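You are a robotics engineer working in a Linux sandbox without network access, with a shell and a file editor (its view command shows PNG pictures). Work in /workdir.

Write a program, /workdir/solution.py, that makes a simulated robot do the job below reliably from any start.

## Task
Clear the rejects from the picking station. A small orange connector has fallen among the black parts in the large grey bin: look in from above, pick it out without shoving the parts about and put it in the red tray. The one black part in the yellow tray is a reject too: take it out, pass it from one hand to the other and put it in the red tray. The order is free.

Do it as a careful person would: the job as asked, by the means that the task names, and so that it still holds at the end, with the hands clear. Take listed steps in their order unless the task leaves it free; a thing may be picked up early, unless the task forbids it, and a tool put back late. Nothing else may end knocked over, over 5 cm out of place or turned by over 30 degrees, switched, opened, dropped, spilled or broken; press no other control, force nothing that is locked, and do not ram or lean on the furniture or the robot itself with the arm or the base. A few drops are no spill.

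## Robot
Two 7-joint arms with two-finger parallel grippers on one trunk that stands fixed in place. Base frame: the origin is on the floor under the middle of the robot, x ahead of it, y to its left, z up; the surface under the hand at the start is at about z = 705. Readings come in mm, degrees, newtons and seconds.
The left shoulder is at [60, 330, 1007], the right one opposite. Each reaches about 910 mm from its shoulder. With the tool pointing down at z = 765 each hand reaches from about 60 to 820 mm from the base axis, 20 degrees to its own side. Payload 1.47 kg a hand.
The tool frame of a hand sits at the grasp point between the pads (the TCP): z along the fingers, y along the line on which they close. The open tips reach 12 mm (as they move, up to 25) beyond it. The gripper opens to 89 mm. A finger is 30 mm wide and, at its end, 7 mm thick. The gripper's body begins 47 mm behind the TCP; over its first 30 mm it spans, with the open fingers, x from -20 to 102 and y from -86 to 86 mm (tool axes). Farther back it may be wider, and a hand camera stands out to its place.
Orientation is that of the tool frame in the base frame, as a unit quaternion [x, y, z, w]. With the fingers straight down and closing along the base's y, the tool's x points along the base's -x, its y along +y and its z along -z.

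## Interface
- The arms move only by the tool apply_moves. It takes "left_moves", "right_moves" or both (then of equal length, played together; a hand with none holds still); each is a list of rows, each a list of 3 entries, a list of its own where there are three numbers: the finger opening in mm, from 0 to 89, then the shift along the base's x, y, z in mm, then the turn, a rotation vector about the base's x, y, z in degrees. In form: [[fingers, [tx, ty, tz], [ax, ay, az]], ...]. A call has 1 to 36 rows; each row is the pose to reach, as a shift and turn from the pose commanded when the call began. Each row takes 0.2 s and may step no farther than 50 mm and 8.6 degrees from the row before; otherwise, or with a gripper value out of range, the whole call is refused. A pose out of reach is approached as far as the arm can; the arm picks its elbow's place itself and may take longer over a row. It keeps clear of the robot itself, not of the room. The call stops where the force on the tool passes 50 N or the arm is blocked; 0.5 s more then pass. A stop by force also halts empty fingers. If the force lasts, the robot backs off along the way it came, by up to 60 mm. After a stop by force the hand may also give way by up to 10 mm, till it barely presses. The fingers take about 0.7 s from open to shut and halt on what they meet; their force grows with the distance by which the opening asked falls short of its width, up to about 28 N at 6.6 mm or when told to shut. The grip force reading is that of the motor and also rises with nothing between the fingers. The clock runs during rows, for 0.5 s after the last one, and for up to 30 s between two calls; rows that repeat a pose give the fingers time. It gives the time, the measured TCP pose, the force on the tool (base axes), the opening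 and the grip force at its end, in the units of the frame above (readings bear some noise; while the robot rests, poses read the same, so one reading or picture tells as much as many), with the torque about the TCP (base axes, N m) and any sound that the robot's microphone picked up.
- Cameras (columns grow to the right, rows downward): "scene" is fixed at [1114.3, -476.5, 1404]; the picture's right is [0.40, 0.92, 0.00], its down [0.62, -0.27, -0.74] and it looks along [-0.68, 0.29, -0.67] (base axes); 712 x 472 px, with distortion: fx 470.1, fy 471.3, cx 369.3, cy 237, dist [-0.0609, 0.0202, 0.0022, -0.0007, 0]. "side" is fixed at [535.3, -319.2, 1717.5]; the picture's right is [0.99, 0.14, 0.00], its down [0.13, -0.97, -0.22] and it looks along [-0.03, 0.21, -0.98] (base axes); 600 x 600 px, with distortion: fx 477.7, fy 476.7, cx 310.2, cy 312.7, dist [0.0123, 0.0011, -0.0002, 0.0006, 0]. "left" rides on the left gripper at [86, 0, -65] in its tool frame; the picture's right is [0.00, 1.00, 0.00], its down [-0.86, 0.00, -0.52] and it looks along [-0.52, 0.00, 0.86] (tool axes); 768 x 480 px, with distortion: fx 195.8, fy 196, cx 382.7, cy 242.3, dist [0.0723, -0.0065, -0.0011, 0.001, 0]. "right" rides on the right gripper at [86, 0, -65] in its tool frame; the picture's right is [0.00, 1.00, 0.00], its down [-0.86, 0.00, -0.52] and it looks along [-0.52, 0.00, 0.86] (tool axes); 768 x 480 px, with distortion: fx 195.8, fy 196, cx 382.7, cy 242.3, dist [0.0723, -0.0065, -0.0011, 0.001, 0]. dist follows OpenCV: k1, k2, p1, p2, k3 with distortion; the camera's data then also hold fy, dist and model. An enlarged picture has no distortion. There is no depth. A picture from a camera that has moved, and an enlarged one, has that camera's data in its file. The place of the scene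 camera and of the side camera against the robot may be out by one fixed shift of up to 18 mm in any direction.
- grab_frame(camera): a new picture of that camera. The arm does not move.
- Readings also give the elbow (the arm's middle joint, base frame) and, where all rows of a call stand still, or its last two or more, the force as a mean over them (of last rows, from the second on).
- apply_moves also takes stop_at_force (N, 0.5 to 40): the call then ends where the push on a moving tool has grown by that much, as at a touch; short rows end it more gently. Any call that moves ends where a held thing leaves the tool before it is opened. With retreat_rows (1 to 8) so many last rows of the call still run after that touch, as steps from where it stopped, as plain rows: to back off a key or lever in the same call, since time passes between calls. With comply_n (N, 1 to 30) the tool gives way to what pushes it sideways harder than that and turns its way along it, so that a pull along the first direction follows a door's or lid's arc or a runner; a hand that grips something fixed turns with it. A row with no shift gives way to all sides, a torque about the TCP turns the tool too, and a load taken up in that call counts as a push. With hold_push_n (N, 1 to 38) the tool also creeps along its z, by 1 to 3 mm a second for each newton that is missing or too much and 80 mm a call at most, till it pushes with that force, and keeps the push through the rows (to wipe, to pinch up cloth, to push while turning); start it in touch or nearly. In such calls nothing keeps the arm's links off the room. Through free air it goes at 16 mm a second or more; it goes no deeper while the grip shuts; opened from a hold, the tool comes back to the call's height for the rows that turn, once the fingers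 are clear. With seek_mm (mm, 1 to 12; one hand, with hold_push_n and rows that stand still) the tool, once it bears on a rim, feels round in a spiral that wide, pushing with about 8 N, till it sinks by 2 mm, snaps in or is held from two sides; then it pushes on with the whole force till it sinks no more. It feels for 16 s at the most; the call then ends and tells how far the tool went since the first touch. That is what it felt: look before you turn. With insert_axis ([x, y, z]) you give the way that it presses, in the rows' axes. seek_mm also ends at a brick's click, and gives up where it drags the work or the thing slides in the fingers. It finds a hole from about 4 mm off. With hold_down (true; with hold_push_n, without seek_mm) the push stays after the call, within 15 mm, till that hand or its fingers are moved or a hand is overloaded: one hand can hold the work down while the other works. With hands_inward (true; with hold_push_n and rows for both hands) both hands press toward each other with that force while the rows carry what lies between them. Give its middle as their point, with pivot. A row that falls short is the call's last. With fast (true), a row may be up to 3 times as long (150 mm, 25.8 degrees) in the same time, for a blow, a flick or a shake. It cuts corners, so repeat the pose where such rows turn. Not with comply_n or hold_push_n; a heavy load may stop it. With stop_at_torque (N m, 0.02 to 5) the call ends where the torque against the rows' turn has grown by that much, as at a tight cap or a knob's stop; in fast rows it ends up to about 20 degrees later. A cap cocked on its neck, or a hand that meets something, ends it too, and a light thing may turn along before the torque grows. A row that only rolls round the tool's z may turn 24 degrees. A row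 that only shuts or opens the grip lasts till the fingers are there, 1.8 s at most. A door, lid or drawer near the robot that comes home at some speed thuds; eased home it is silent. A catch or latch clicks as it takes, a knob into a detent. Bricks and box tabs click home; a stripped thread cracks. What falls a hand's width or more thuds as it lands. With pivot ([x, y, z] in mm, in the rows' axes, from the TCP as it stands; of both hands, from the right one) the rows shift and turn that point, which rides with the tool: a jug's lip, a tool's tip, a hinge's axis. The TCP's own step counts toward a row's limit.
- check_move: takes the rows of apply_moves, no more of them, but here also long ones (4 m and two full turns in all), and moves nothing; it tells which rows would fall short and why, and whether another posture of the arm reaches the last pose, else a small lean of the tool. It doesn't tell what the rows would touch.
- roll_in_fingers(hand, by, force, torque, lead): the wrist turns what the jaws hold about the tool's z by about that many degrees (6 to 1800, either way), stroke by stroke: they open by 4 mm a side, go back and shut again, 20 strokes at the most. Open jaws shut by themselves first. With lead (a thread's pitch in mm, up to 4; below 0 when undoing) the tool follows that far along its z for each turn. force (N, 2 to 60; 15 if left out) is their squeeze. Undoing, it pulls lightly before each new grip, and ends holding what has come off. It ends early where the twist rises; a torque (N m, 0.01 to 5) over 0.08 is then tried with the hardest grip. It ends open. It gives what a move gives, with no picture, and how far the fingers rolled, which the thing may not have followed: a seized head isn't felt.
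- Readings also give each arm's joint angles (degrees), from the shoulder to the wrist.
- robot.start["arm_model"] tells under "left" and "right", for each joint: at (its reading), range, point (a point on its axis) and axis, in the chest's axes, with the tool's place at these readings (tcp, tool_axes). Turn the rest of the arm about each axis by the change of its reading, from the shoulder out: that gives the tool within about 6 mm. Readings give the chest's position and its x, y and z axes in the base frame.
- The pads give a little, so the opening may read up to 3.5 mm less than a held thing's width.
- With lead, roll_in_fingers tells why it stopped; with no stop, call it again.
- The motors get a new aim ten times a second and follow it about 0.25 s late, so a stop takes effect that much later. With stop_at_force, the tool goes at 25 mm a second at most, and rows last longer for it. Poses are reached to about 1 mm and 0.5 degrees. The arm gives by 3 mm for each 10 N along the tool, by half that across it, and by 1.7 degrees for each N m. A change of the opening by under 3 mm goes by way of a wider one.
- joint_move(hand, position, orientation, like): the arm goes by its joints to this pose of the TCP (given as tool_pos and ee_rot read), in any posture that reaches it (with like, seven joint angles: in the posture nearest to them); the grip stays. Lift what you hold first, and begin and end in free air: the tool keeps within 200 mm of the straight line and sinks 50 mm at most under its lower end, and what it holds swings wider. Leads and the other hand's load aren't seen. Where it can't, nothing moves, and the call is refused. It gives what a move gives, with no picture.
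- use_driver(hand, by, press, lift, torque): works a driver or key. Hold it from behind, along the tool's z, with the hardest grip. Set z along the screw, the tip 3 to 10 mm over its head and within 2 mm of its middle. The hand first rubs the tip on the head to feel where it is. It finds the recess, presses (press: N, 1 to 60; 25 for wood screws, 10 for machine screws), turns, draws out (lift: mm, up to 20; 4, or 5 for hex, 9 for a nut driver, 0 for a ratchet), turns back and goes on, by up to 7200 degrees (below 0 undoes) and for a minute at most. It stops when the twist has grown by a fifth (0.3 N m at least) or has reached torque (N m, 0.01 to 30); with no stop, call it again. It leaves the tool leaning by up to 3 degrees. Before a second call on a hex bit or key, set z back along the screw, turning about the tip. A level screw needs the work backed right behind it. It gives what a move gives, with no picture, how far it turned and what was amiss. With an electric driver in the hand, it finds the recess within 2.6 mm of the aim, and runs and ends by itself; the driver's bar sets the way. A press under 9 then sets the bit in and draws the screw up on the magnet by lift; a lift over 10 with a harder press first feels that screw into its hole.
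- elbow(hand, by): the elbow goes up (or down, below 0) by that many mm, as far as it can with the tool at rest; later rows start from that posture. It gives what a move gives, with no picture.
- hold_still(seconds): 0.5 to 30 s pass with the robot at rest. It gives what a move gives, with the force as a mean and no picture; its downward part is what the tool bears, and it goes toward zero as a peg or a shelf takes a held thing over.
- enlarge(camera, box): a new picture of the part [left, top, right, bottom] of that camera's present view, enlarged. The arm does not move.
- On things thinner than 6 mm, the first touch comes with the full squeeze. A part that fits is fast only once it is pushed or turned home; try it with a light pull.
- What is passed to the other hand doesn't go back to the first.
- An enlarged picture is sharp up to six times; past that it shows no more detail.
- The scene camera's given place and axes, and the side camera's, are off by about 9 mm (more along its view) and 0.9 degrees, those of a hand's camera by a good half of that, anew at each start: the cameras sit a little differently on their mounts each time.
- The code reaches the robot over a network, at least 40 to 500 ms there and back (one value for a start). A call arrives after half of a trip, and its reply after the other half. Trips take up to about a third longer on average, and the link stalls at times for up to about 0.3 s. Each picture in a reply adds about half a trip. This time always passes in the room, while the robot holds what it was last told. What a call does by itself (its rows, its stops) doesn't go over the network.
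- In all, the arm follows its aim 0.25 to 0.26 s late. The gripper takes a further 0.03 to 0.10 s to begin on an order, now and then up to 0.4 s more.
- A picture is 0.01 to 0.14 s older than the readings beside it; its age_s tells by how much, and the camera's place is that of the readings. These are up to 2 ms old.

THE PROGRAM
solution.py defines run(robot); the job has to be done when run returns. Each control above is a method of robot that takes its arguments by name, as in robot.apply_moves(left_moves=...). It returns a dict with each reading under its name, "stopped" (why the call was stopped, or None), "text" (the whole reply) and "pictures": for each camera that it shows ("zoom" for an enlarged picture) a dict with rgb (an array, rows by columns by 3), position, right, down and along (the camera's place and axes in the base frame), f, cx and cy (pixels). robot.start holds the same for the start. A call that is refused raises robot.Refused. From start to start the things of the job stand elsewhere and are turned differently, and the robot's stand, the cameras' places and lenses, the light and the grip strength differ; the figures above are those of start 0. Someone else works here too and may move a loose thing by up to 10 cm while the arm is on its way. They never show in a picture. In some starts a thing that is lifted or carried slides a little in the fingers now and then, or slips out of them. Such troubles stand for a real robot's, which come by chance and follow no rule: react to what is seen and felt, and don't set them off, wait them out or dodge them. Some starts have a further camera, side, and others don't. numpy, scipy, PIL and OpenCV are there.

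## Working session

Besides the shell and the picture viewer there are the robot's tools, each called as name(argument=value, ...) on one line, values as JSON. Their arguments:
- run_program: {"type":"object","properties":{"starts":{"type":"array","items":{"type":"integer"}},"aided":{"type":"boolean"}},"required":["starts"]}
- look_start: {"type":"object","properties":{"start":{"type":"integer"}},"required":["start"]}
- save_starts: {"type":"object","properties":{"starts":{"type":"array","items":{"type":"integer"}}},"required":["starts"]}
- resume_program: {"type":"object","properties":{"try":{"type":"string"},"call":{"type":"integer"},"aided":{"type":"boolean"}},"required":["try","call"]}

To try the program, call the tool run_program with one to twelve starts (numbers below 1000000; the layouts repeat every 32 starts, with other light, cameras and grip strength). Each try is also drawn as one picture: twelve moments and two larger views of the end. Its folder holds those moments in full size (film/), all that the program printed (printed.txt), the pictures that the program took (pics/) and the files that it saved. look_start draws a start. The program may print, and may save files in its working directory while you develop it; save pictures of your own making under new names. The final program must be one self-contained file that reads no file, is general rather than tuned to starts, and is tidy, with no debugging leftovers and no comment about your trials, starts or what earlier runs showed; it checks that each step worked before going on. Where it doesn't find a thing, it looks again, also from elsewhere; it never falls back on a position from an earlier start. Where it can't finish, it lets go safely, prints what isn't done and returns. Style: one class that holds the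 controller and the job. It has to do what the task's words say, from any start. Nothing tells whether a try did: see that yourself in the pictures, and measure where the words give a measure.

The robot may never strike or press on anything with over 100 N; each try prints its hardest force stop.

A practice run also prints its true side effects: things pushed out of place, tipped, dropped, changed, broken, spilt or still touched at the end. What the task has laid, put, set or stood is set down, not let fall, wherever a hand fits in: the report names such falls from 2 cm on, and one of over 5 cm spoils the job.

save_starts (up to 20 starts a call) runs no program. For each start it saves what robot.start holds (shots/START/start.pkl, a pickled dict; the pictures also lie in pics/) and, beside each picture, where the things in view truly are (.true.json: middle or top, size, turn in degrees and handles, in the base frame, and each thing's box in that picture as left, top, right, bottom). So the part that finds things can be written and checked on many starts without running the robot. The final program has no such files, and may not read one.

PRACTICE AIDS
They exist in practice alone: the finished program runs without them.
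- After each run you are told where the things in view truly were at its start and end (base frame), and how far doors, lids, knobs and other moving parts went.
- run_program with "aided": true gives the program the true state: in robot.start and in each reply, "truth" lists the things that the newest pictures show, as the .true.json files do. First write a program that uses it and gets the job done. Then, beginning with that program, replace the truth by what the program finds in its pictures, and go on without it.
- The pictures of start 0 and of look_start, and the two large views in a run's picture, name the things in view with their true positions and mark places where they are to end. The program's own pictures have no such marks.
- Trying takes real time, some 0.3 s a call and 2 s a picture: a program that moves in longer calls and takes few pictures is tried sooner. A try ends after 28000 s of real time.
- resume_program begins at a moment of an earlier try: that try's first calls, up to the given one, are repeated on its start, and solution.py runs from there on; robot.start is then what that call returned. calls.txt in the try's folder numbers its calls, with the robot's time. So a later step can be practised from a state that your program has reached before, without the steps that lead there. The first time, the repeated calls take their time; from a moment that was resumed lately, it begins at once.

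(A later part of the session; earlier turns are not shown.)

run_program(starts=[0,4,17], aided=true)

```text
start 0: the program ran to its end; ended at 77 s after 51 calls; force stops 0; side effects: none; picture: runs/005_start0/film.png
truly, at the start (base frame, mm): orange connector middle [864.0, -245.0, 817.0], turned 49.0 degrees; red tray middle [377.0, -272.0, 722.0], turned 62.0 degrees; cracked plastic part middle [500.0, -40.0, 729.0], turned -90.0 degrees; black plastic part middle [552.0, -398.0, 729.0], turned -70.0 degrees; black plastic part middle [550.0, -490.0, 729.0], turned -20.0 degrees; yellow tray middle [500.0, -40.0, 722.0], turned -90.0 degrees; black plastic part middle [626.0, -400.0, 729.0], turned 30.0 degrees; blue tray middle [590.0, -445.0, 722.0], turned -90.0 degrees; black plastic part middle [756.0, -426.0, 771.0], turned -130.0 degrees; parts scale middle [360.0, -601.0, 714.0], turned -90.0 degrees; black plastic part middle [744.0, -372.0, 750.0], turned -93.0 degrees; black plastic part middle [786.0, -375.0, 774.0], turned 128.0 degrees; black plastic part middle [770.0, -277.0, 783.0], turned 126.0 degrees; black plastic part middle [797.0, -462.0, 777.0], turned 116.0 degrees; black plastic part middle [750.0, -513.0, 743.0], turned -66.0 degrees; black plastic part middle [757.0, -421.0, 731.0], turned 51.0 degrees
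truly, at the end (base frame, mm): orange connector middle [864.0, -245.0, 817.0], turned 49.0 degrees; red tray middle [377.0, -272.0, 722.0], turned 62.0 degrees; cracked plastic part middle [500.0, -40.0, 729.0], turned -90.0 degrees; black plastic part middle [792.0, -240.0, 784.0], turned -30.0 degrees; black plastic part middle [770.0, -277.0, 783.0], turned 126.0 degrees; black plastic part middle [825.0, -290.0, 791.0], turned -19.0 degrees; black plastic part middle [872.0, -314.0, 805.0], turned 113.0 degrees; black plastic part middle [858.0, -194.0, 789.0], turned 37.0 degrees; black plastic part middle [852.0, -238.0, 769.0], turned -49.0 degrees; black plastic part middle [751.0, -177.0, 766.0], turned 17.0 degrees; black plastic part middle [911.0, -230.0, 789.0], turned -164.0 degrees; black plastic part middle [889.0, -149.0, 798.0], turned 162.0 degrees; black plastic part middle [805.0, -212.0, 752.0], turned 164.0 degrees; black plastic part middle [849.0, -364.0, 788.0], turned 72.0 degrees; black plastic part middle [888.0, -270.0, 774.0], turned -110.0 degrees; black plastic part middle [841.0, -154.0, 772.0], turned 13.0 degrees
truly, parts that move: yellow test button slides from 0 (shut) to 4 (open) mm: -0 at the start, -0 to -0 on the way, -0 at the end; tester air valve turns from 0 (shut) to 90 (open) degrees: 0 at the start, 0 to 0 on the way, 0 at the end
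['[44 67s] PRINT trouble: the right hand has no clear way', '[51 77s] PRINT trouble: the right hand has no clear way', '[51 77s] Traceback (most recent call last):\n  File "solution.py", line 826, in run\n    try: job.run()\n         ~~~~~~~^^\n  File "solution.py", line 79'] cpu 15

start 4: the program ran to its end; ended at 78 s after 51 calls; force stops 0; side effects: none; picture: runs/005_start4/film.png
truly, at the start (base frame, mm): orange connector middle [864.0, -195.0, 817.0], turned 49.0 degrees; red tray middle [402.0, -254.0, 722.0], turned 174.0 degrees; cracked plastic part middle [500.0, 10.0, 729.0], turned -90.0 degrees; yellow tray middle [500.0, 10.0, 722.0], turned -90.0 degrees; black plastic part middle [552.0, -348.0, 729.0], turned -70.0 degrees; black plastic part middle [550.0, -440.0, 729.0], turned -20.0 degrees; black plastic part middle [626.0, -350.0, 729.0], turned 30.0 degrees; blue tray middle [590.0, -395.0, 722.0], turned -90.0 degrees
truly, at the end (base frame, mm): orange connector middle [864.0, -195.0, 817.0], turned 49.0 degrees; red tray middle [402.0, -254.0, 722.0], turned 174.0 degrees; cracked plastic part middle [500.0, 10.0, 729.0], turned -90.0 degrees; black plastic part middle [792.0, -190.0, 784.0], turned -30.0 degrees; black plastic part middle [825.0, -240.0, 791.0], turned -19.0 degrees; black plastic part middle [770.0, -227.0, 783.0], turned 126.0 degrees; black plastic part middle [872.0, -264.0, 805.0], turned 113.0 degrees; black plastic part middle [858.0, -144.0, 789.0], turned 37.0 degrees; black plastic part middle [852.0, -188.0, 769.0], turned -49.0 degrees; black plastic part middle [751.0, -127.0, 766.0], turned 17.0 degrees; black plastic part middle [889.0, -99.0, 798.0], turned 162.0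 degrees; black plastic part middle [911.0, -180.0, 789.0], turned -164.0 degrees; black plastic part middle [805.0, -162.0, 752.0], turned 164.0 degrees; black plastic part middle [888.0, -220.0, 774.0], turned -110.0 degrees; black plastic part middle [849.0, -314.0, 788.0], turned 72.0 degrees; black plastic part middle [841.0, -104.0, 772.0], turned 13.0 degrees
truly, parts that move: yellow test button slides from 0 (shut) to 4 (open) mm: -0 at the start, -0 to -0 on the way, -0 at the end; tester air valve turns from 0 (shut) to 90 (open) degrees: 0 at the start, 0 to 0 on the way, 0 at the end
['[44 68s] PRINT trouble: the right hand has no clear way', '[51 78s] PRINT trouble: the right hand has no clear way', '[51 78s] Traceback (most recent call last):\n  File "solution.py", line 826, in run\n    try: job.run()\n         ~~~~~~~^^\n  File "solution.py", line 79'] cpu 15

start 17: the program ran to its end; ended at 84 s after 51 calls; force stops 0; side effects: none; picture: runs/005_start17/film.png
truly, at the start (base frame, mm): orange connector middle [864.0, -344.0, 817.0], turned 49.0 degrees; red tray middle [352.0, -408.0, 722.0], turned -16.0 degrees; cracked plastic part middle [500.0, -140.0, 729.0], turned -90.0 degrees; yellow tray middle [500.0, -140.0, 722.0], turned -90.0 degrees; black plastic part middle [552.0, -498.0, 729.0], turned -70.0 degrees; parts scale middle [360.0, -701.0, 714.0], turned -90.0 degrees; black plastic part middle [550.0, -590.0, 729.0], turned -20.0 degrees; yellow test button middle [535.0, 235.0, 752.0], slid to -0.0 (shut 0.0, open 4.0); blue tray middle [590.0, -545.0, 722.0], turned -90.0 degrees; parts scale tare button middle [274.0, -756.0, 724.0], slid to -0.0 (shut 0.0, open 2.0); black plastic part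 middle [767.0, -157.0, 765.0], turned -100.0 degrees; black plastic part middle [626.0, -500.0, 729.0], turned 30.0 degrees; tester air valve middle [538.0, 320.0, 758.0], turned to 0.0 degrees (shut 0.0, open 90.0); black plastic part middle [775.0, -192.0, 731.0], turned 18.0 degrees; black plastic part middle [751.0, -277.0, 766.0], turned 17.0 degrees; black plastic part middle [808.0, -226.0, 753.0], turned -42.0 degrees
truly, at the end (base frame, mm): orange connector middle [864.0, -344.0, 817.0], turned 49.0 degrees; red tray middle [352.0, -408.0, 722.0], turned -16.0 degrees; cracked plastic part middle [500.0, -140.0, 729.0], turned -90.0 degrees; black plastic part middle [793.0, -340.0, 784.0], turned -30.0 degrees; black plastic part middle [770.0, -377.0, 783.0], turned 126.0 degrees; black plastic part middle [825.0, -390.0, 791.0], turned -19.0 degrees; black plastic part middle [872.0, -414.0, 805.0], turned 113.0 degrees; black plastic part middle [858.0, -294.0, 789.0], turned 37.0 degrees; black plastic part middle [751.0, -277.0, 766.0], turned 17.0 degrees; black plastic part middle [852.0, -338.0, 769.0], turned -49.0 degrees; black plastic part middle [889.0, -248.0, 798.0], turned 162.0 degrees; black plastic part middle [911.0, -329.0, 789.0], turned -164.0 degrees; black plastic part middle [805.0, -312.0, 752.0], turned 164.0 degrees; black plastic part middle [888.0, -370.0, 774.0], turned -110.0 degrees; black plastic part middle [841.0, -254.0, 772.0], turned 13.0 degrees; black plastic part middle [849.0, -464.0, 788.0], turned 72.0 degrees
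truly, parts that move: yellow test button slides from 0 (shut) to 4 (open) mm: -0 at the start, -0 to -0 on the way, -0 at the end; parts scale tare button slides from 0 (shut) to 2 (open) mm: -0 at the start, -0 to -0 on the way, -0 at the end; tester air valve turns from 0 (shut) to 90 (open) degrees: 0 at the start, 0 to 0 on the way, 0 at the end
['[44 74s] PRINT trouble: the right hand has no room to grip the connector', '[51 84s] PRINT trouble: the right hand has no room to grip the connector', '[51 84s] Traceback (most recent call last):\n  File "solution.py", line 826, in run\n    try: job.run()\n         ~~~~~~~^^\n  File "solution.py", line 79'] cpu 15
```

```bash
cd /workdir && ls runs && for s in 0 4 17; do echo == $s; cat runs/005_start$s/notes.txt | tail -40; done
```

```text
003_start5
004_start17
004_start4
005_start0
005_start17
005_start4
== 0
[9 15s] mount left [-4.28  3.   11.46] 0.78
[9 15s] mount right [-1.54  0.69 -0.55] 0.67
[9 15s] bin [ 699.74 -284.6     0.22] 0.93
[9 15s] tray red [ 378.82 -274.47  704.99] 62.49 1.16
[9 15s] tray yellow [498.24 -41.28 705.06] 0.78 0.93
[9 15s] tray blue [ 590.88 -444.44  704.93] 1.05 0.97
[16 30s] located connector [ 851.2  -248.32  814.76] [0.94 0.25 0.25] [-0.1  -0.48  0.87] 0.63
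[16 30s] grasp connector [ 843.25 -257.97  827.65] [0.87 0.11 0.48] [ 0.36  0.53 -0.77] 46.00 6.03 8.62 {'stretch': np.float64(628.931721905405), 'roll': np.float64(-40.558699885914244), 'elbow': array([ 346.12, -340.63, 1088.55]), 'wrist': array([ 688.48, -353.35, 1011.32])}
[16 30s] PRINT trouble: the right hand has no clear way
[23 39s] located connector [ 851.22 -248.36  815.65] [0.93 0.25 0.25] [-0.12 -0.46  0.88] 0.59
[23 39s] grasp connector [ 843.03 -257.66  828.65] [0.87 0.12 0.49] [ 0.37  0.51 -0.78] 46.00 6.38 6.82 {'stretch': np.float64(625.5321354794306), 'roll': np.float64(-40.778000674169014), 'elbow': array([ 344.13, -337.95, 1095.5 ]), 'wrist': array([ 685.26, -347.5 , 1012.56])}
[23 39s] PRINT trouble: the right hand has no clear way
[30 48s] located connector [ 851.18 -248.32  815.78] [0.93 0.25 0.25] [-0.12 -0.46  0.88] 0.59
[30 48s] grasp connector [ 842.98 -257.59  828.8 ] [0.87 0.12 0.49] [ 0.37  0.51 -0.78] 46.00 6.38 6.78 {'stretch': np.float64(625.336382111706), 'roll': np.float64(-40.74235219802161), 'elbow': array([ 344.  , -337.76, 1095.94]), 'wrist': array([ 685.08, -347.08, 1012.76])}
[30 48s] PRINT trouble: the right hand has no clear way
[37 58s] located connector [ 851.18 -248.16  815.62] [0.94 0.25 0.24] [-0.11 -0.45  0.89] 0.61
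[37 58s] grasp connector [ 843.14 -257.35  828.79] [0.87 0.12 0.48] [ 0.36  0.5  -0.79] 46.00 5.88 9.13 {'stretch': np.float64(627.3230758071949), 'roll': np.float64(-39.44531534370706), 'elbow': array([ 344.92, -337.77, 1092.93]), 'wrist': array([ 687.05, -347.09, 1014.17])}
[37 58s] PRINT trouble: the right hand has no clear way
[44 67s] located connector [ 851.24 -248.19  815.15] [0.93 0.25 0.26] [-0.12 -0.48  0.87] 0.62
[44 67s] grasp connector [ 847.66 -256.6   829.19] [0.86 0.1  0.49] [ 0.37  0.53 -0.76] 46.00 6.94 9.16 {'stretch': np.float64(629.6213966064939), 'roll': np.float64(-41.04298133147975), 'elbow': array([ 346.68, -339.64, 1086.66]), 'wrist': array([ 689.26, -351.15, 1010.16])}
[44 67s] PRINT trouble: the right hand has no clear way
[51 77s] located connector [ 851.07 -248.23  816.49] [0.93 0.25 0.27] [-0.13 -0.46  0.88] 0.53
[51 77s] grasp connector [ 847.31 -256.24  830.71] [0.86 0.11 0.5 ] [ 0.38  0.51 -0.77] 46.00 6.95 9.00 {'stretch': np.float64(626.7552339397747), 'roll': np.float64(-40.85303772012158), 'elbow': array([ 344.86, -336.92, 1093.2 ]), 'wrist': array([ 686.55, -345.22, 1012.44])}
[51 77s] PRINT trouble: the right hand has no clear way
[51 77s] Traceback (most recent call last):
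  File "solution.py", line 826, in run
    try: job.run()
         ~~~~~~~^^
  File "solution.py", line 793, in run
    self.retry(self.pick, "right", "connector")
    ~~~~~~~~~~^^^^^^^^^^^^^^^^^^^^^^^^^^^^^^^^^
  File "solution.py", line 789, in retry
    raise RuntimeError("gave up")
RuntimeError: gave up

== 4
[9 15s] mount left [ 3.89 -1.01 12.  ] 0.72
[9 15s] mount right [ 4.45  6.12 15.62] 0.78
[9 15s] bin [ 699.65 -230.87    0.15] 0.65
[9 15s] tray red [ 403.85 -253.81  704.98] 83.93 0.86
[9 15s] tray yellow [502.18  11.2  705.1 ] 0.44 1.05
[9 15s] tray blue [ 592.56 -394.    704.95] 0.51 1.27
[16 30s] located connector [ 853.49 -196.86  817.15] [0.93 0.26 0.26] [-0.1  -0.52  0.85] 0.90
[16 30s] grasp connector [ 845.65 -207.31  829.47] [0.87 0.1  0.49] [ 0.35  0.57 -0.74] 46.00 8.46 5.25 {'stretch': np.float64(631.4673242305488), 'roll': np.float64(-39.680681318315465), 'elbow': array([ 348.35, -323.46, 1081.04]), 'wrist': array([ 691.4 , -315.67, 1006.25])}
[16 30s] PRINT trouble: the right hand has no clear way
[23 40s] located connector [ 853.94 -196.75  816.5 ] [0.93 0.26 0.27] [-0.08 -0.58  0.81] 0.92
[23 40s] grasp connector [ 837.23 -210.8   825.43] [0.87 0.09 0.49] [ 0.33  0.63 -0.7 ] 46.00 24.48 -1.15 {'stretch': np.float64(629.1446663436759), 'roll': np.float64(-43.92401927234481), 'elbow': array([ 347.95, -330.47, 1082.84]), 'wrist': array([ 689.2 , -331.02,  999.85])}
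[23 40s] PRINT trouble: the right hand has no clear way
[30 49s] located connector [ 853.91 -197.23  816.63] [0.93 0.25 0.27] [-0.08 -0.58  0.81] 0.94
[30 49s] grasp connector [ 837.12 -211.17  825.59] [0.87 0.08 0.48] [ 0.33  0.63 -0.7 ] 46.00 24.42 -1.12 {'stretch': np.float64(628.6879314722138), 'roll': np.float64(-43.48233431503328), 'elbow': array([ 347.71, -330.53, 1083.75]), 'wrist': array([ 688.75, -331.16,  999.88])}
[30 49s] PRINT trouble: the right hand has no clear way
[37 59s] located connector [ 853.99 -196.9   816.58] [0.93 0.26 0.26] [-0.07 -0.58  0.81] 0.98
[37 59s] grasp connector [ 845.15 -208.93  828.11] [0.85 0.04 0.52] [ 0.38  0.64 -0.67] 46.00 33.62 -5.82 {'stretch': np.float64(626.7640235089028), 'roll': np.float64(-46.10561658432467), 'elbow': array([ 347.3 , -328.32, 1085.25]), 'wrist': array([ 686.74, -326.34,  995.16])}
[37 59s] PRINT trouble: the right hand has no room to grip the connector
[44 68s] located connector [ 853.83 -197.03  817.02] [0.93 0.26 0.27] [-0.07 -0.59  0.8 ] 0.96
[44 68s] grasp connector [ 837.13 -211.15  825.86] [0.87 0.08 0.48] [ 0.33  0.64 -0.7 ] 46.00 25.45 -1.59 {'stretch': np.float64(629.5080113302046), 'roll': np.float64(-43.86424817016513), 'elbow': array([ 348.19, -331.44, 1081.92]), 'wrist': array([ 689.56, -333.16,  999.41])}
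[44 68s] PRINT trouble: the right hand has no clear way
[51 78s] located connector [ 853.68 -197.17  816.83] [0.93 0.25 0.28] [-0.09 -0.57  0.81] 0.88
[51 78s] grasp connector [ 841.33 -209.64  827.15] [0.87 0.08 0.49] [ 0.34  0.62 -0.71] 46.00 21.75 -0.38 {'stretch': np.float64(629.7676191886242), 'roll': np.float64(-43.01045765725375), 'elbow': array([ 348.18, -328.56, 1081.96]), 'wrist': array([ 689.83, -326.85, 1000.62])}
[51 78s] PRINT trouble: the right hand has no clear way
[51 78s] Traceback (most recent call last):
  File "solution.py", line 826, in run
    try: job.run()
         ~~~~~~~^^
  File "solution.py", line 793, in run
    self.retry(self.pick, "right", "connector")
    ~~~~~~~~~~^^^^^^^^^^^^^^^^^^^^^^^^^^^^^^^^^
  File "solution.py", line 789, in retry
    raise RuntimeError("gave up")
RuntimeError: gave up

== 17
[9 17s] mount left [-5.06  3.68 19.76] 0.78
[9 17s] mount right [-0.34 -1.14  3.26] 0.72
[9 17s] bin [ 699.36 -390.51   -0.54] 0.66
[9 17s] tray red [ 347.06 -404.42  704.89] 74.19 0.73
[9 17s] tray yellow [ 497.72 -137.81  705.18] 89.60 1.19
[9 17s] tray blue [ 584.5  -545.57  704.99] 0.05 1.81
[16 32s] located connector [ 848.77 -346.01  815.59] [0.93 0.24 0.26] [-0.06 -0.61  0.79] 1.07
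[16 32s] grasp connector [ 829.18 -361.35  823.85] [ 0.83 -0.03  0.56] [ 0.43  0.66 -0.61] 46.00 97.73 -33.54 {'stretch': np.float64(623.0017451616275), 'roll': np.float64(-57.7772626552997), 'elbow': array([ 338.33, -396.62, 1088.97]), 'wrist': array([ 665.62, -474.96,  988.55])}
[16 32s] PRINT trouble: the right hand has no room to grip the connector
[23 43s] located connector [ 849.   -345.78  815.69] [0.94 0.25 0.24] [-0.04 -0.6   0.8 ] 0.99
[23 43s] grasp connector [ 829.6  -360.94  824.72] [ 0.84 -0.01  0.54] [ 0.42  0.65 -0.64] 46.00 82.33 -26.58 {'stretch': np.float64(624.7134324321712), 'roll': np.float64(-55.331480413524424), 'elbow': array([ 338.93, -395.25, 1088.03]), 'wrist': array([ 668.14, -472.27,  993.  ])}
[23 43s] PRINT trouble: the right hand has no room to grip the connector
[30 53s] located connector [ 848.65 -346.02  815.82] [0.93 0.24 0.27] [-0.08 -0.6   0.79] 1.00
[30 53s] grasp connector [ 833.44 -359.83  825.37] [ 0.82 -0.03  0.57] [ 0.45  0.65 -0.62] 46.00 92.13 -31.45 {'stretch': np.float64(622.6424264937115), 'roll': np.float64(-57.81753959062122), 'elbow': array([ 338.63, -394.06, 1090.  ]), 'wrist': array([ 666.57, -469.45,  989.46])}
[30 53s] PRINT trouble: the right hand has no room to grip the connector
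[37 63s] located connector [ 848.71 -345.98  815.74] [0.93 0.24 0.27] [-0.08 -0.6   0.79] 1.03
[37 63s] grasp connector [ 833.54 -359.85  825.27] [ 0.82 -0.03  0.57] [ 0.45  0.65 -0.62] 46.00 91.78 -31.29 {'stretch': np.float64(623.1680590024296), 'roll': np.float64(-57.912459570490384), 'elbow': array([ 338.85, -394.32, 1089.03]), 'wrist': array([ 666.98, -470.02,  989.29])}
[37 63s] PRINT trouble: the right hand has no room to grip the connector
[44 74s] located connector [ 848.59 -346.04  816.17] [0.93 0.24 0.27] [-0.07 -0.61  0.79] 1.03
[44 74s] grasp connector [ 846.15 -356.87  829.23] [ 0.79 -0.07  0.6 ] [ 0.5   0.66 -0.57] 46.00 98.79 -33.64 {'stretch': np.float64(625.5309982799098), 'roll': np.float64(-59.63446716334975), 'elbow': array([ 341.12, -392.97, 1082.04]), 'wrist': array([ 669.96, -466.64,  983.16])}
[44 74s] PRINT trouble: the right hand has no room to grip the connector
[51 84s] located connector [ 848.66 -345.86  815.39] [0.93 0.24 0.26] [-0.07 -0.59  0.8 ] 0.93
[51 84s] grasp connector [ 833.51 -359.6   825.14] [ 0.82 -0.02  0.57] [ 0.45  0.64 -0.62] 46.00 87.90 -29.54 {'stretch': np.float64(622.8189958850247), 'roll': np.float64(-57.452836646433965), 'elbow': array([ 338.73, -393.29, 1090.24]), 'wrist': array([ 667.15, -467.86,  990.63])}
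[51 84s] PRINT trouble: the right hand has no room to grip the connector
[51 84s] Traceback (most recent call last):
  File "solution.py", line 826, in run
    try: job.run()
         ~~~~~~~^^
  File "solution.py", line 793, in run
    self.retry(self.pick, "right", "connector")
    ~~~~~~~~~~^^^^^^^^^^^^^^^^^^^^^^^^^^^^^^^^^
  File "solution.py", line 789, in retry
    raise RuntimeError("gave up")
RuntimeError: gave up
```

```bash
cd /workdir && wc -l core.py && sed -n 1,420p core.py
```

```text
805 core.py
"""Clear the rejects from the picking station.

Lengths are in mm, angles in degrees, forces in N. Poses are 4 x 4 matrices in the base frame.
"""
import itertools
from types import SimpleNamespace

import cv2
import numpy as np
from scipy.ndimage import map_coordinates
from scipy.optimize import least_squares, minimize
from scipy.spatial.transform import Rotation

X, Y, Z = np.eye(3)

# The robot.
OPEN, SHUT = 89.0, 0.0
CAMERA_PLACE = np.array([86.0, 0.0, -65.0])
CAMERA_AXES = np.array([[0, 1, 0], [-0.856, 0, -0.5171], [-0.5171, 0, 0.856]])
UPPER_ARM, FOREARM, WRIST_OFFSET, WRIST_TO_TCP = 297.7, 351.2, 76.0, 247.0
MAX_REACH, MAX_ROLL = 643.0, 145.0

# Sizes of the things at the station.
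TABLE = 705.0
TRAY_HALF, TRAY_HEIGHT, TRAY_WALL, TRAY_FLOOR = 80.0, 35.0, 3.5, 4.0
BIN_HALF, BIN_LENGTH, BIN_HEIGHT = 280.0, 600.0, 240.0
WIDTH = {"connector": 30.0, "part": 60.0}
HUES = {"red": (-15, 7.5), "connector": (7.5, 29), "yellow": (31, 66), "blue": (-160, -115)}

HOVER = 60.0
ATTEMPTS = 6


class RejectClearer:
    """The controller and the job. A step that goes wrong raises RuntimeError and is tried anew."""

    def __init__(self, robot):
        self.robot = robot
        self.state = dict(robot.start)
        self.opening = {"left": OPEN, "right": OPEN}
        self.mount = {"left": np.zeros(3), "right": np.zeros(3)}
        self.held = {"left": None, "right": None}
        self.bin = None
        self.trays = {}
        self.last_seen = {}
        self.passed = False

    def note(self, *a):
        pass

    # ---------------------------------------------------------------- geometry

    @staticmethod
    def unit(vector):
        return vector / max(np.linalg.norm(vector), 1e-9)

    @staticmethod
    def pose(place=(0, 0, 0), turn=(0, 0, 0)):
        """The pose with this origin and rotation vector."""
        pose = np.eye(4)
        pose[:3, :3] = Rotation.from_rotvec(np.array(turn, float), degrees=True).as_matrix()
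        pose[:3, 3] = place
        return pose

    def aimed(self, place, along, camera_side):
        """The tool pose whose fingers point along one direction, with the camera toward another."""
        pose, along = self.pose(place), self.unit(np.array(along, float))
        across = self.unit(np.cross(along, camera_side))
        pose[:3, :3] = np.c_[np.cross(across, along), across, along]
        return pose

    @staticmethod
    def apply(pose, points):
        return np.asarray(points, float) @ pose[:3, :3].T + pose[:3, 3]

    @staticmethod
    def gap(a, b):
        """The distance and the angle between two poses."""
        turn = Rotation.from_matrix(a[:3, :3].T @ b[:3, :3]).magnitude()
        return np.linalg.norm(a[:3, 3] - b[:3, 3]), np.degrees(turn)

    @staticmethod
    def grid(*axes):
        return np.array(list(itertools.product(*axes)), float)

    def shape(self, kind):
        """Points whose convex hull is the thing.

        The origin is the middle of the connector's orange body (x along it), of the part's flange
        (z toward its rib) or of a tray's underside.
        """
        def ring(radius, height, count):
            angles = np.linspace(0, 2 * np.pi, count, endpoint=False)
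            return np.c_[radius * np.cos(angles), radius * np.sin(angles), np.full(count, height)]

        if kind == "part":
            return np.r_[ring(29.5, 3.5, 32), ring(30.3, 0, 32), ring(29.5, -3.5, 32),
                         ring(21, -27.5, 24), self.grid((-23, 23), (-3, 3), (12.5,))]
        if kind == "connector":
            ball = [self.unit(v) for v in self.grid(*[(-1, 0, 1)] * 3) if v.any()]
            corners = self.grid((-25, 25), (-10, 10), (-10, 10))
            return (corners[:, None] + 5 * np.array(ball)).reshape(-1, 3)
        long, short = (100 if kind == "blue" else TRAY_HALF) - 10, TRAY_HALF - 10
        corners = self.grid((-long, long), (-short, short), (0, TRAY_HEIGHT))
        return (corners[:, None] + ring(10, 0, 16)).reshape(-1, 3)

    def bulk(self, kind):
        """Balls (x, y, z, radius) round the thing; the connector's dark end may be on either side."""
        if kind == "part":
            return np.c_[self.shape(kind)[::2], np.ones(len(self.shape(kind)[::2]))]
        return self.grid(np.linspace(-50, 50, 9), (-10, 10), (-10, 10), (5,))

    # ---------------------------------------------------------------- reach and clearance

    @staticmethod
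    def tip(opening):
        """How far the finger tips reach beyond the TCP."""
        return float(np.interp(opening, (0, 30, 45, 60, 75, 89), (25, 24.3, 23, 20.7, 17, 12)))

    def posture(self, hand, tool):
        """The elbow-up arm at a tool pose: its stretch, wrist roll (joint 7), elbow and wrist."""
        model = self.robot.start["arm_model"][hand]
        shoulder = np.add(model["point"][0], self.robot.start["chest position"])
        along, hub = tool[:3, 2], self.apply(tool, -WRIST_TO_TCP * Z)
        forearm = hub - shoulder - 300 * Z
        for _ in range(4):
            outward = self.unit(forearm - along * (forearm @ along))
            wrist = hub - WRIST_OFFSET * outward
            stretch, line = np.linalg.norm(wrist - shoulder), self.unit(wrist - shoulder)
            foot = (stretch ** 2 + UPPER_ARM ** 2 - FOREARM ** 2) / (2 * stretch)
            up = self.unit(Z - line * line[2])
            elbow = shoulder + foot * line + np.sqrt(max(UPPER_ARM ** 2 - foot ** 2, 0)) * up
            forearm = wrist - elbow - 77.5 * up
        roll = np.degrees(np.arctan2(np.cross(outward, tool[:3, 0]) @ along, outward @ tool[:3, 0]))
        return SimpleNamespace(stretch=stretch, roll=roll, elbow=elbow, wrist=wrist)

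    def hand_balls(self, hand, opening):
        """Balls (x, y, z, radius) in the tool frame that cover the hand and what it holds."""
        tip, half = self.tip(opening), opening / 2
        side = np.r_[self.grid((-11.5, 0, 11.5), (half + 3.5,), tip - np.arange(3.5, 40, 8), (3.5,)),
                     self.grid((0,), (half + 6,), (tip - 20, tip - 30), (6,)),
                     [[0, half + 12, tip - 54, 16], [0, half + 27, -60, 16], [0, 58, -85, 16],
                      [0, 25, -68, 22], [0, 15, -100, 36]]]
        middle = [[0, 0, -68, 22], [-42, 0, -92, 24], [-42, 0, -118, 24], [92, 0, -76, 28],
                  [65, 0, -115, 15], *([0, 0, -depth, 43] for depth in (140, 180, 220, 255))]
        balls = np.r_[side, side * [1, -1, 1, 1], middle]
        if self.held[hand]:
            load = self.bulk(self.held[hand].kind)
            balls = np.r_[balls, np.c_[self.apply(self.held[hand].pose, load[:, :3]), load[:, 3]]]
        return balls

    def obstacles(self):
        """Boxes (base-to-box transform, low corner, high corner): bin, frame posts, tray walls."""
        boxes = []
        if self.bin is not None:
            top, half, inverse = BIN_HEIGHT + 6, BIN_HALF, np.linalg.inv(self.bin)
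            boxes += [(inverse, low, high) for low, high in (
                ((-12, -half - 12, 0), (30, half + 12, top)),
                ((0, half - 30, 0), (BIN_LENGTH, half + 12, top)),
                ((0, -half - 12, 0), (BIN_LENGTH, 30 - half, top)),
                ((-138, half + 95, 0), (-42, half + 190, 1500)),
                ((-215, half + 95, 0), (0, half + 500, 80)),
                ((70, -half - 220, 0), (400, -half - 100, 1500)))]
        for colour, tray in self.trays.items():
            outer, inverse = self.shape(colour).max(0), np.linalg.inv(tray)
            for axis, sign in itertools.product((0, 1), (-1, 1)):
                low, high = outer * [-1, -1, 0], outer.copy()
                low[axis], high[axis] = sorted(sign * (outer[axis] - np.array([0, TRAY_WALL])))
                boxes.append((inverse, low, high))
        return boxes

    def clearance(self, hand, tools, opening, litter=()):
        """The least room that the hand, its load and the forearm have at these tool poses."""
        local, balls = self.hand_balls(hand, opening), []
        for tool in tools:
            arm = self.posture(hand, tool)
            if arm.stretch > MAX_REACH:
                return MAX_REACH - arm.stretch - 50
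            balls += [np.c_[self.apply(tool, local[:, :3]), local[:, 3]],
                      np.c_[np.linspace(arm.wrist, arm.elbow, 6), np.full(6, 50)]]
        centres, radii = np.concatenate(balls)[:, :3], np.concatenate(balls)[:, 3]
        room = np.inf
        for inverse, low, high in self.obstacles():
            inside = self.apply(inverse, centres)
            beyond = np.maximum(low - inside, inside - high)
            distance = np.linalg.norm(np.maximum(beyond, 0), axis=1) + np.minimum(beyond.max(1), 0)
            room = min(room, (distance - radii).min())
        if len(litter):
            room = min(room, (np.linalg.norm(centres[:, None] - litter, axis=2) - radii[:, None]).min())
        return room

    def strain(self, hand, tool):
        """A cost for poses near the arm's limits."""
        arm = self.posture(hand, tool)
        return (abs(arm.roll) / 40 + max(abs(arm.roll) - MAX_ROLL, 0) * 10
                + max(arm.stretch - MAX_REACH + 12, 0) / 2)

    def in_bin(self, point):
        x, y, _ = self.apply(np.linalg.inv(self.bin), point)
        return 0 < x < BIN_LENGTH and abs(y) < BIN_HALF

    # ---------------------------------------------------------------- motion

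    def call(self, control, **arguments):
        try:
            reply = getattr(self.robot, control)(**arguments)
        except self.robot.Refused as refusal:
            raise RuntimeError(f"{control} was refused: {refusal}") from refusal
        self.state.update(reply)
        return reply

    def tool(self, hand):
        turn = Rotation.from_quat(self.state[hand + "_ee_rot"]).as_rotvec(degrees=True)
        return self.pose(self.state[hand + "_tool_pos"], turn)

    def width(self, hand):
        return self.state[hand + "_grip_width"]

    def path(self, hand, start, goal, step):
        """Poses from start to goal, eased at both ends, rolling the wrist the way that it can go."""
        axis = np.cross(start[:3, 2], goal[:3, 2])
        swing = self.unit(axis) * np.degrees(np.arctan2(np.linalg.norm(axis), start[:3, 2] @ goal[:3, 2]))
        rest = (self.pose(turn=swing) @ start)[:3, :3].T @ goal[:3, :3]
        roll = np.degrees(np.arctan2(rest[1, 0], rest[0, 0]))
        wanted = self.posture(hand, goal).roll - self.posture(hand, start).roll
        if np.allclose(start, self.tool(hand)):
            wanted = self.posture(hand, goal).roll - self.wrist_roll(hand)
        roll += 360 * round((wanted - roll) / 360)
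        shift = goal[:3, 3] - start[:3, 3]
        count = max(np.linalg.norm(shift) / step, np.hypot(roll, np.linalg.norm(swing)) / 8, 1)
        speeds = np.r_[0.3, 0.7, np.ones(max(int(np.ceil(count)) - 2, 0)), 0.7, 0.3]
        poses = []
        for share in np.cumsum(speeds) / speeds.sum():
            pose = self.pose(turn=swing * share) @ start @ self.pose(turn=roll * share * Z)
            pose[:3, 3] = start[:3, 3] + shift * share
            poses.append(pose)
        return poses

    def wrist_roll(self, hand):
        """The reading of joint 7, counted about the tool's z."""
        model = self.robot.start["arm_model"][hand]
        return self.state[hand + "_joint angles"][6] * np.sign(np.dot(model["axis"][6], model["tool_axes"][2]))

    def rows(self, hand, origin, poses):
        turns = [Rotation.from_matrix(pose[:3, :3] @ origin[:3, :3].T) for pose in poses]
        return {hand + "_moves": [[self.opening[hand], (pose - origin)[:3, 3].tolist(),
                                   turn.as_rotvec(degrees=True).tolist()] for pose, turn in zip(poses, turns)]}

    def move(self, hand, goal, step=35.0, touch=None):
        """Go straight to a pose. With touch, stop at that force and tell whether it came."""
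        origin = self.tool(hand)
        poses = self.path(hand, origin, goal, step) + [goal] * 2
        options = {"stop_at_force": touch} if touch else {}
        while poses:
            count = 36 if self.gap(origin, goal)[1] < 10 else 20
            leg, poses = poses[:count], poses[count:]
            stopped = self.call("apply_moves", **self.rows(hand, origin, leg), **options)["stopped"]
            self.check_load(hand)
            if stopped and touch:
                return True
            if stopped:
                raise RuntimeError(f"the {hand} arm was stopped: {stopped}")
            origin = leg[-1]
        distance, angle = self.gap(self.tool(hand), goal)
        if distance > 8 or angle > 4:
            raise RuntimeError(f"the {hand} hand fell short by {distance:.0f} mm and {angle:.0f} degrees")
        return False

    def grip(self, hand, opening):
        self.opening[hand] = float(np.clip(opening, SHUT, OPEN))
        self.call("apply_moves", **self.rows(hand, np.eye(4), [np.eye(4)] * 3))
        return self.width(hand)

    def check_load(self, hand):
        load = self.held[hand]
        if load and self.width(hand) < load.width / 2:
            self.last_seen[load.kind] = self.tool(hand)[:3, 3]
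            self.held[hand] = None
            raise RuntimeError(f"the {load.kind} slipped out of the {hand} hand")

    def over_bin(self, point, sideways=0.0):
        """A tool pose above the rim from which the hand camera looks straight down near the point."""
        x, y, _ = self.apply(np.linalg.inv(self.bin), point)
        place = [np.clip(x - 75, 40, 90), np.clip(y + sideways, 90 - BIN_HALF, BIN_HALF - 90), BIN_HEIGHT + 65]
        return self.bin @ self.aimed(place, [0.5, 0, -0.866], X)

    def travel(self, hand, goal):
        """Go to a pose by the shortest of a few routes that keeps clear of the bin and the posts."""
        start, opening = self.tool(hand), self.width(hand)

        def ways_out(tool):
            place = tool[:3, 3]
            if self.in_bin(place):
                return [[], [self.over_bin(place)]]
            raised = self.pose(max(TABLE + BIN_HEIGHT + 75 - place[2], 0) * Z) @ tool
            back = self.pose(min(self.bin[0, 3] - 300 - place[0], 0) * X)
            return [[], [back @ self.pose(20 * Z) @ tool], [raised], [back @ raised]]

        routes = [[start, *out, *back, goal] for out in ways_out(start) for back in ways_out(goal)]
        routes.sort(key=lambda route: sum(self.gap(a, b)[0] + 30 for a, b in zip(route, route[1:])))
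        enough = min(20, self.clearance(hand, [start, goal], opening) - 2)
        for route in routes:
            poses = [pose for a, b in zip(route, route[1:]) for pose in self.path(hand, a, b, 20)]
            if self.clearance(hand, poses, opening) >= enough:
                for pose in route[1:]:
                    self.move(hand, pose)
                return
        raise RuntimeError(f"the {hand} hand has no clear way")

    def park(self, hand):
        side = 1 if hand == "left" else -1
        self.travel(hand, self.aimed([380, -130 + 330 * side, 1020], -Z, [0.5, -0.5 - 0.5 * side, 0]))

    # ---------------------------------------------------------------- pictures

    def develop(self, camera, picture):
        """A picture as a view: doubled in size, free of distortion and colour cast."""
        rgb = picture["rgb"].astype(np.float32) / 255
        high, low = rgb.max(2), rgb.min(2)
        grey = rgb[(high > 0.2) & (high < 0.9) & (high - low < 0.3 * high)]
        if len(grey) > 1000:
            rgb /= np.median(grey / grey.mean(1, keepdims=True), axis=0)
        f, cx, cy = picture["f"], picture["cx"], picture["cy"]
        lens = np.array([[f, 0, cx], [0, picture.get("fy", f), cy], [0, 0, 1]])
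        ideal = np.array([[2 * f, 0, 2 * cx], [0, 2 * f, 2 * cy], [0, 0, 1]])
        rows, columns = rgb.shape[:2]
        u, v = cv2.initUndistortRectifyMap(lens, np.array(picture.get("dist", np.zeros(5)), float), None,
                                           ideal, (2 * columns, 2 * rows), cv2.CV_32FC1)
        rgb = np.maximum(cv2.remap(rgb, u, v, cv2.INTER_CUBIC, borderMode=cv2.BORDER_REPLICATE), 0)
        hue, saturation, value = cv2.split(cv2.cvtColor(cv2.GaussianBlur(rgb, (0, 0), 1), cv2.COLOR_RGB2HSV))
        view = SimpleNamespace(
            camera=camera, hue=(hue + 180) % 360 - 180, saturation=saturation, value=value,
            f=2 * f, centre=ideal[:2, 2], axes=np.array([picture[k] for k in ("right", "down", "along")], float),
            place=np.array(picture["position"], float),
            clear=((u > 1) & (u < columns - 2) & (v > 1) & (v < rows - 2)).astype(np.uint8))
        if camera in self.mount:
            view.tool = np.eye(4)
            view.tool[:3, :3] = view.axes.T @ CAMERA_AXES
            view.tool[:3, 3] = view.place - view.tool[:3, :3] @ CAMERA_PLACE
            view.place = view.place + self.mount[camera] @ view.axes
            self.mask_hand(view)
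        return view

    def mask_hand(self, view):
        """Mark the pixels behind the camera's own fingers and what they hold as not clear."""
        half, tip = self.width(view.camera) / 2, self.tip(self.width(view.camera))
        pieces = [self.grid((-21, 21), (-55, 55), (-64, -45))]
        for sign in (-1, 1):
            pieces += [self.grid((-16, 16), sign * np.array([half - 1, half + 9]), (tip + 1, -40)),
                       self.grid((-10, 10), sign * np.array([half, half + 14]), (tip - 8, -40)),
                       self.grid((-18, 18), sign * np.array([half - 3, half + 45]), (tip - 42, -64))]
        view.clear_of_hand = view.clear.copy()
        for piece in pieces:
            cv2.fillConvexPoly(view.clear_of_hand, self.outline(view, self.apply(view.tool, piece)), 0)
        view.clear = view.clear_of_hand.copy()
        load = self.held[view.camera]
        if load:
            points = self.apply(view.tool @ load.pose, self.bulk(load.kind)[:, :3] * 1.3)
            cv2.fillConvexPoly(view.clear, self.outline(view, points), 0)

    def snap(self, camera):
        return self.call("grab_frame", camera=camera)["pictures"][camera]

    def look(self, camera):
        return self.develop(camera, self.snap(camera))

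    @staticmethod
    def project(view, points):
        local = (points - view.place) @ view.axes.T
        return view.centre + view.f * local[..., :2] / np.maximum(local[..., 2:], 1)

    def outline(self, view, points):
        return cv2.convexHull(np.round(self.project(view, points)).astype(np.int32))

    @staticmethod
    def at_height(view, pixels, height):
        """Where the rays of these pixels meet a level plane."""
        pixels = np.atleast_2d(pixels)
        rays = np.c_[(pixels - view.centre) / view.f, np.ones(len(pixels))] @ view.axes
        return view.place + rays * ((height - view.place[2]) / np.minimum(rays[:, 2:], -1e-3))

    @staticmethod
    def sample(image, pixels, outside=np.nan):
        return map_coordinates(image, [pixels[..., 1], pixels[..., 0]], order=1, cval=outside, output=float)

    def calibrate(self, hand, pictures):
        """Find how the hand camera sits on its mount from the outline of the open fingers."""
        edges = [((11, 44.5, 11.5), (-11, 44.5, 11.5), Z, 12), ((-14.5, 44.5, 7.5), (-14.5, 44.5, -24), -X, 16),
                 ((14.5, 51.5, 8.5), (14.5, 51.5, -24), Y, 16), ((14.5, 47, 11), (14.5, 50, 11), Z, 4)]
        self.mount[hand] = np.zeros(3)
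        views = [self.develop(hand, picture) for picture in pictures]
        eye = SimpleNamespace(place=CAMERA_PLACE, axes=CAMERA_AXES, f=views[0].f, centre=views[0].centre)
        points, normals = [], []
        for (a, b, outward, count), mirror in itertools.product(edges, np.array([[1, 1, 1], [1, -1, 1]])):
            first, last, beside = self.project(eye, np.array([a, b, a + outward]) * mirror)
            normal = self.unit((last - first)[::-1] * [1, -1])
            points += list(np.linspace(a, b, count) * mirror)
            normals += [normal * np.sign(normal @ (beside - first))] * count
        points, normals = np.array(points), np.array(normals)
        images = [np.log(view.value + 0.03) for view in views]

        def contrast(shifts, spread):
            pixels = self.project(eye, points - (shifts @ CAMERA_AXES)[..., None, :])
            steps = [self.sample(image, pixels + spread * normals, 0) - self.sample(image, pixels - spread * normals, 0)
                     for image in images]
            return np.tanh(2.5 * np.array(steps)).mean(axis=(0, -1))

        shifts = self.grid(range(-14, 15), range(-14, 15), range(-28, 29, 2))
        best = shifts[contrast(shifts, 4).argmax()]
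        result = minimize(lambda shift: -contrast(shift, 2), best, method="Nelder-Mead",
                          options={"initial_simplex": best + np.r_[[np.zeros(3)], np.eye(3)], "xatol": 0.05})
        self.note("mount", hand, result.x, -result.fun)
        self.mount[hand] = result.x
        return -result.fun > 0.3

    # ---------------------------------------------------------------- finding things

    def find_bin(self, views):
        """Fit the bright top of the bin's rim, near side and both flanks, to the views."""
        along, across = np.linspace(30, 250, 12), np.linspace(30 - BIN_HALF, BIN_HALF - 30, 24)
```

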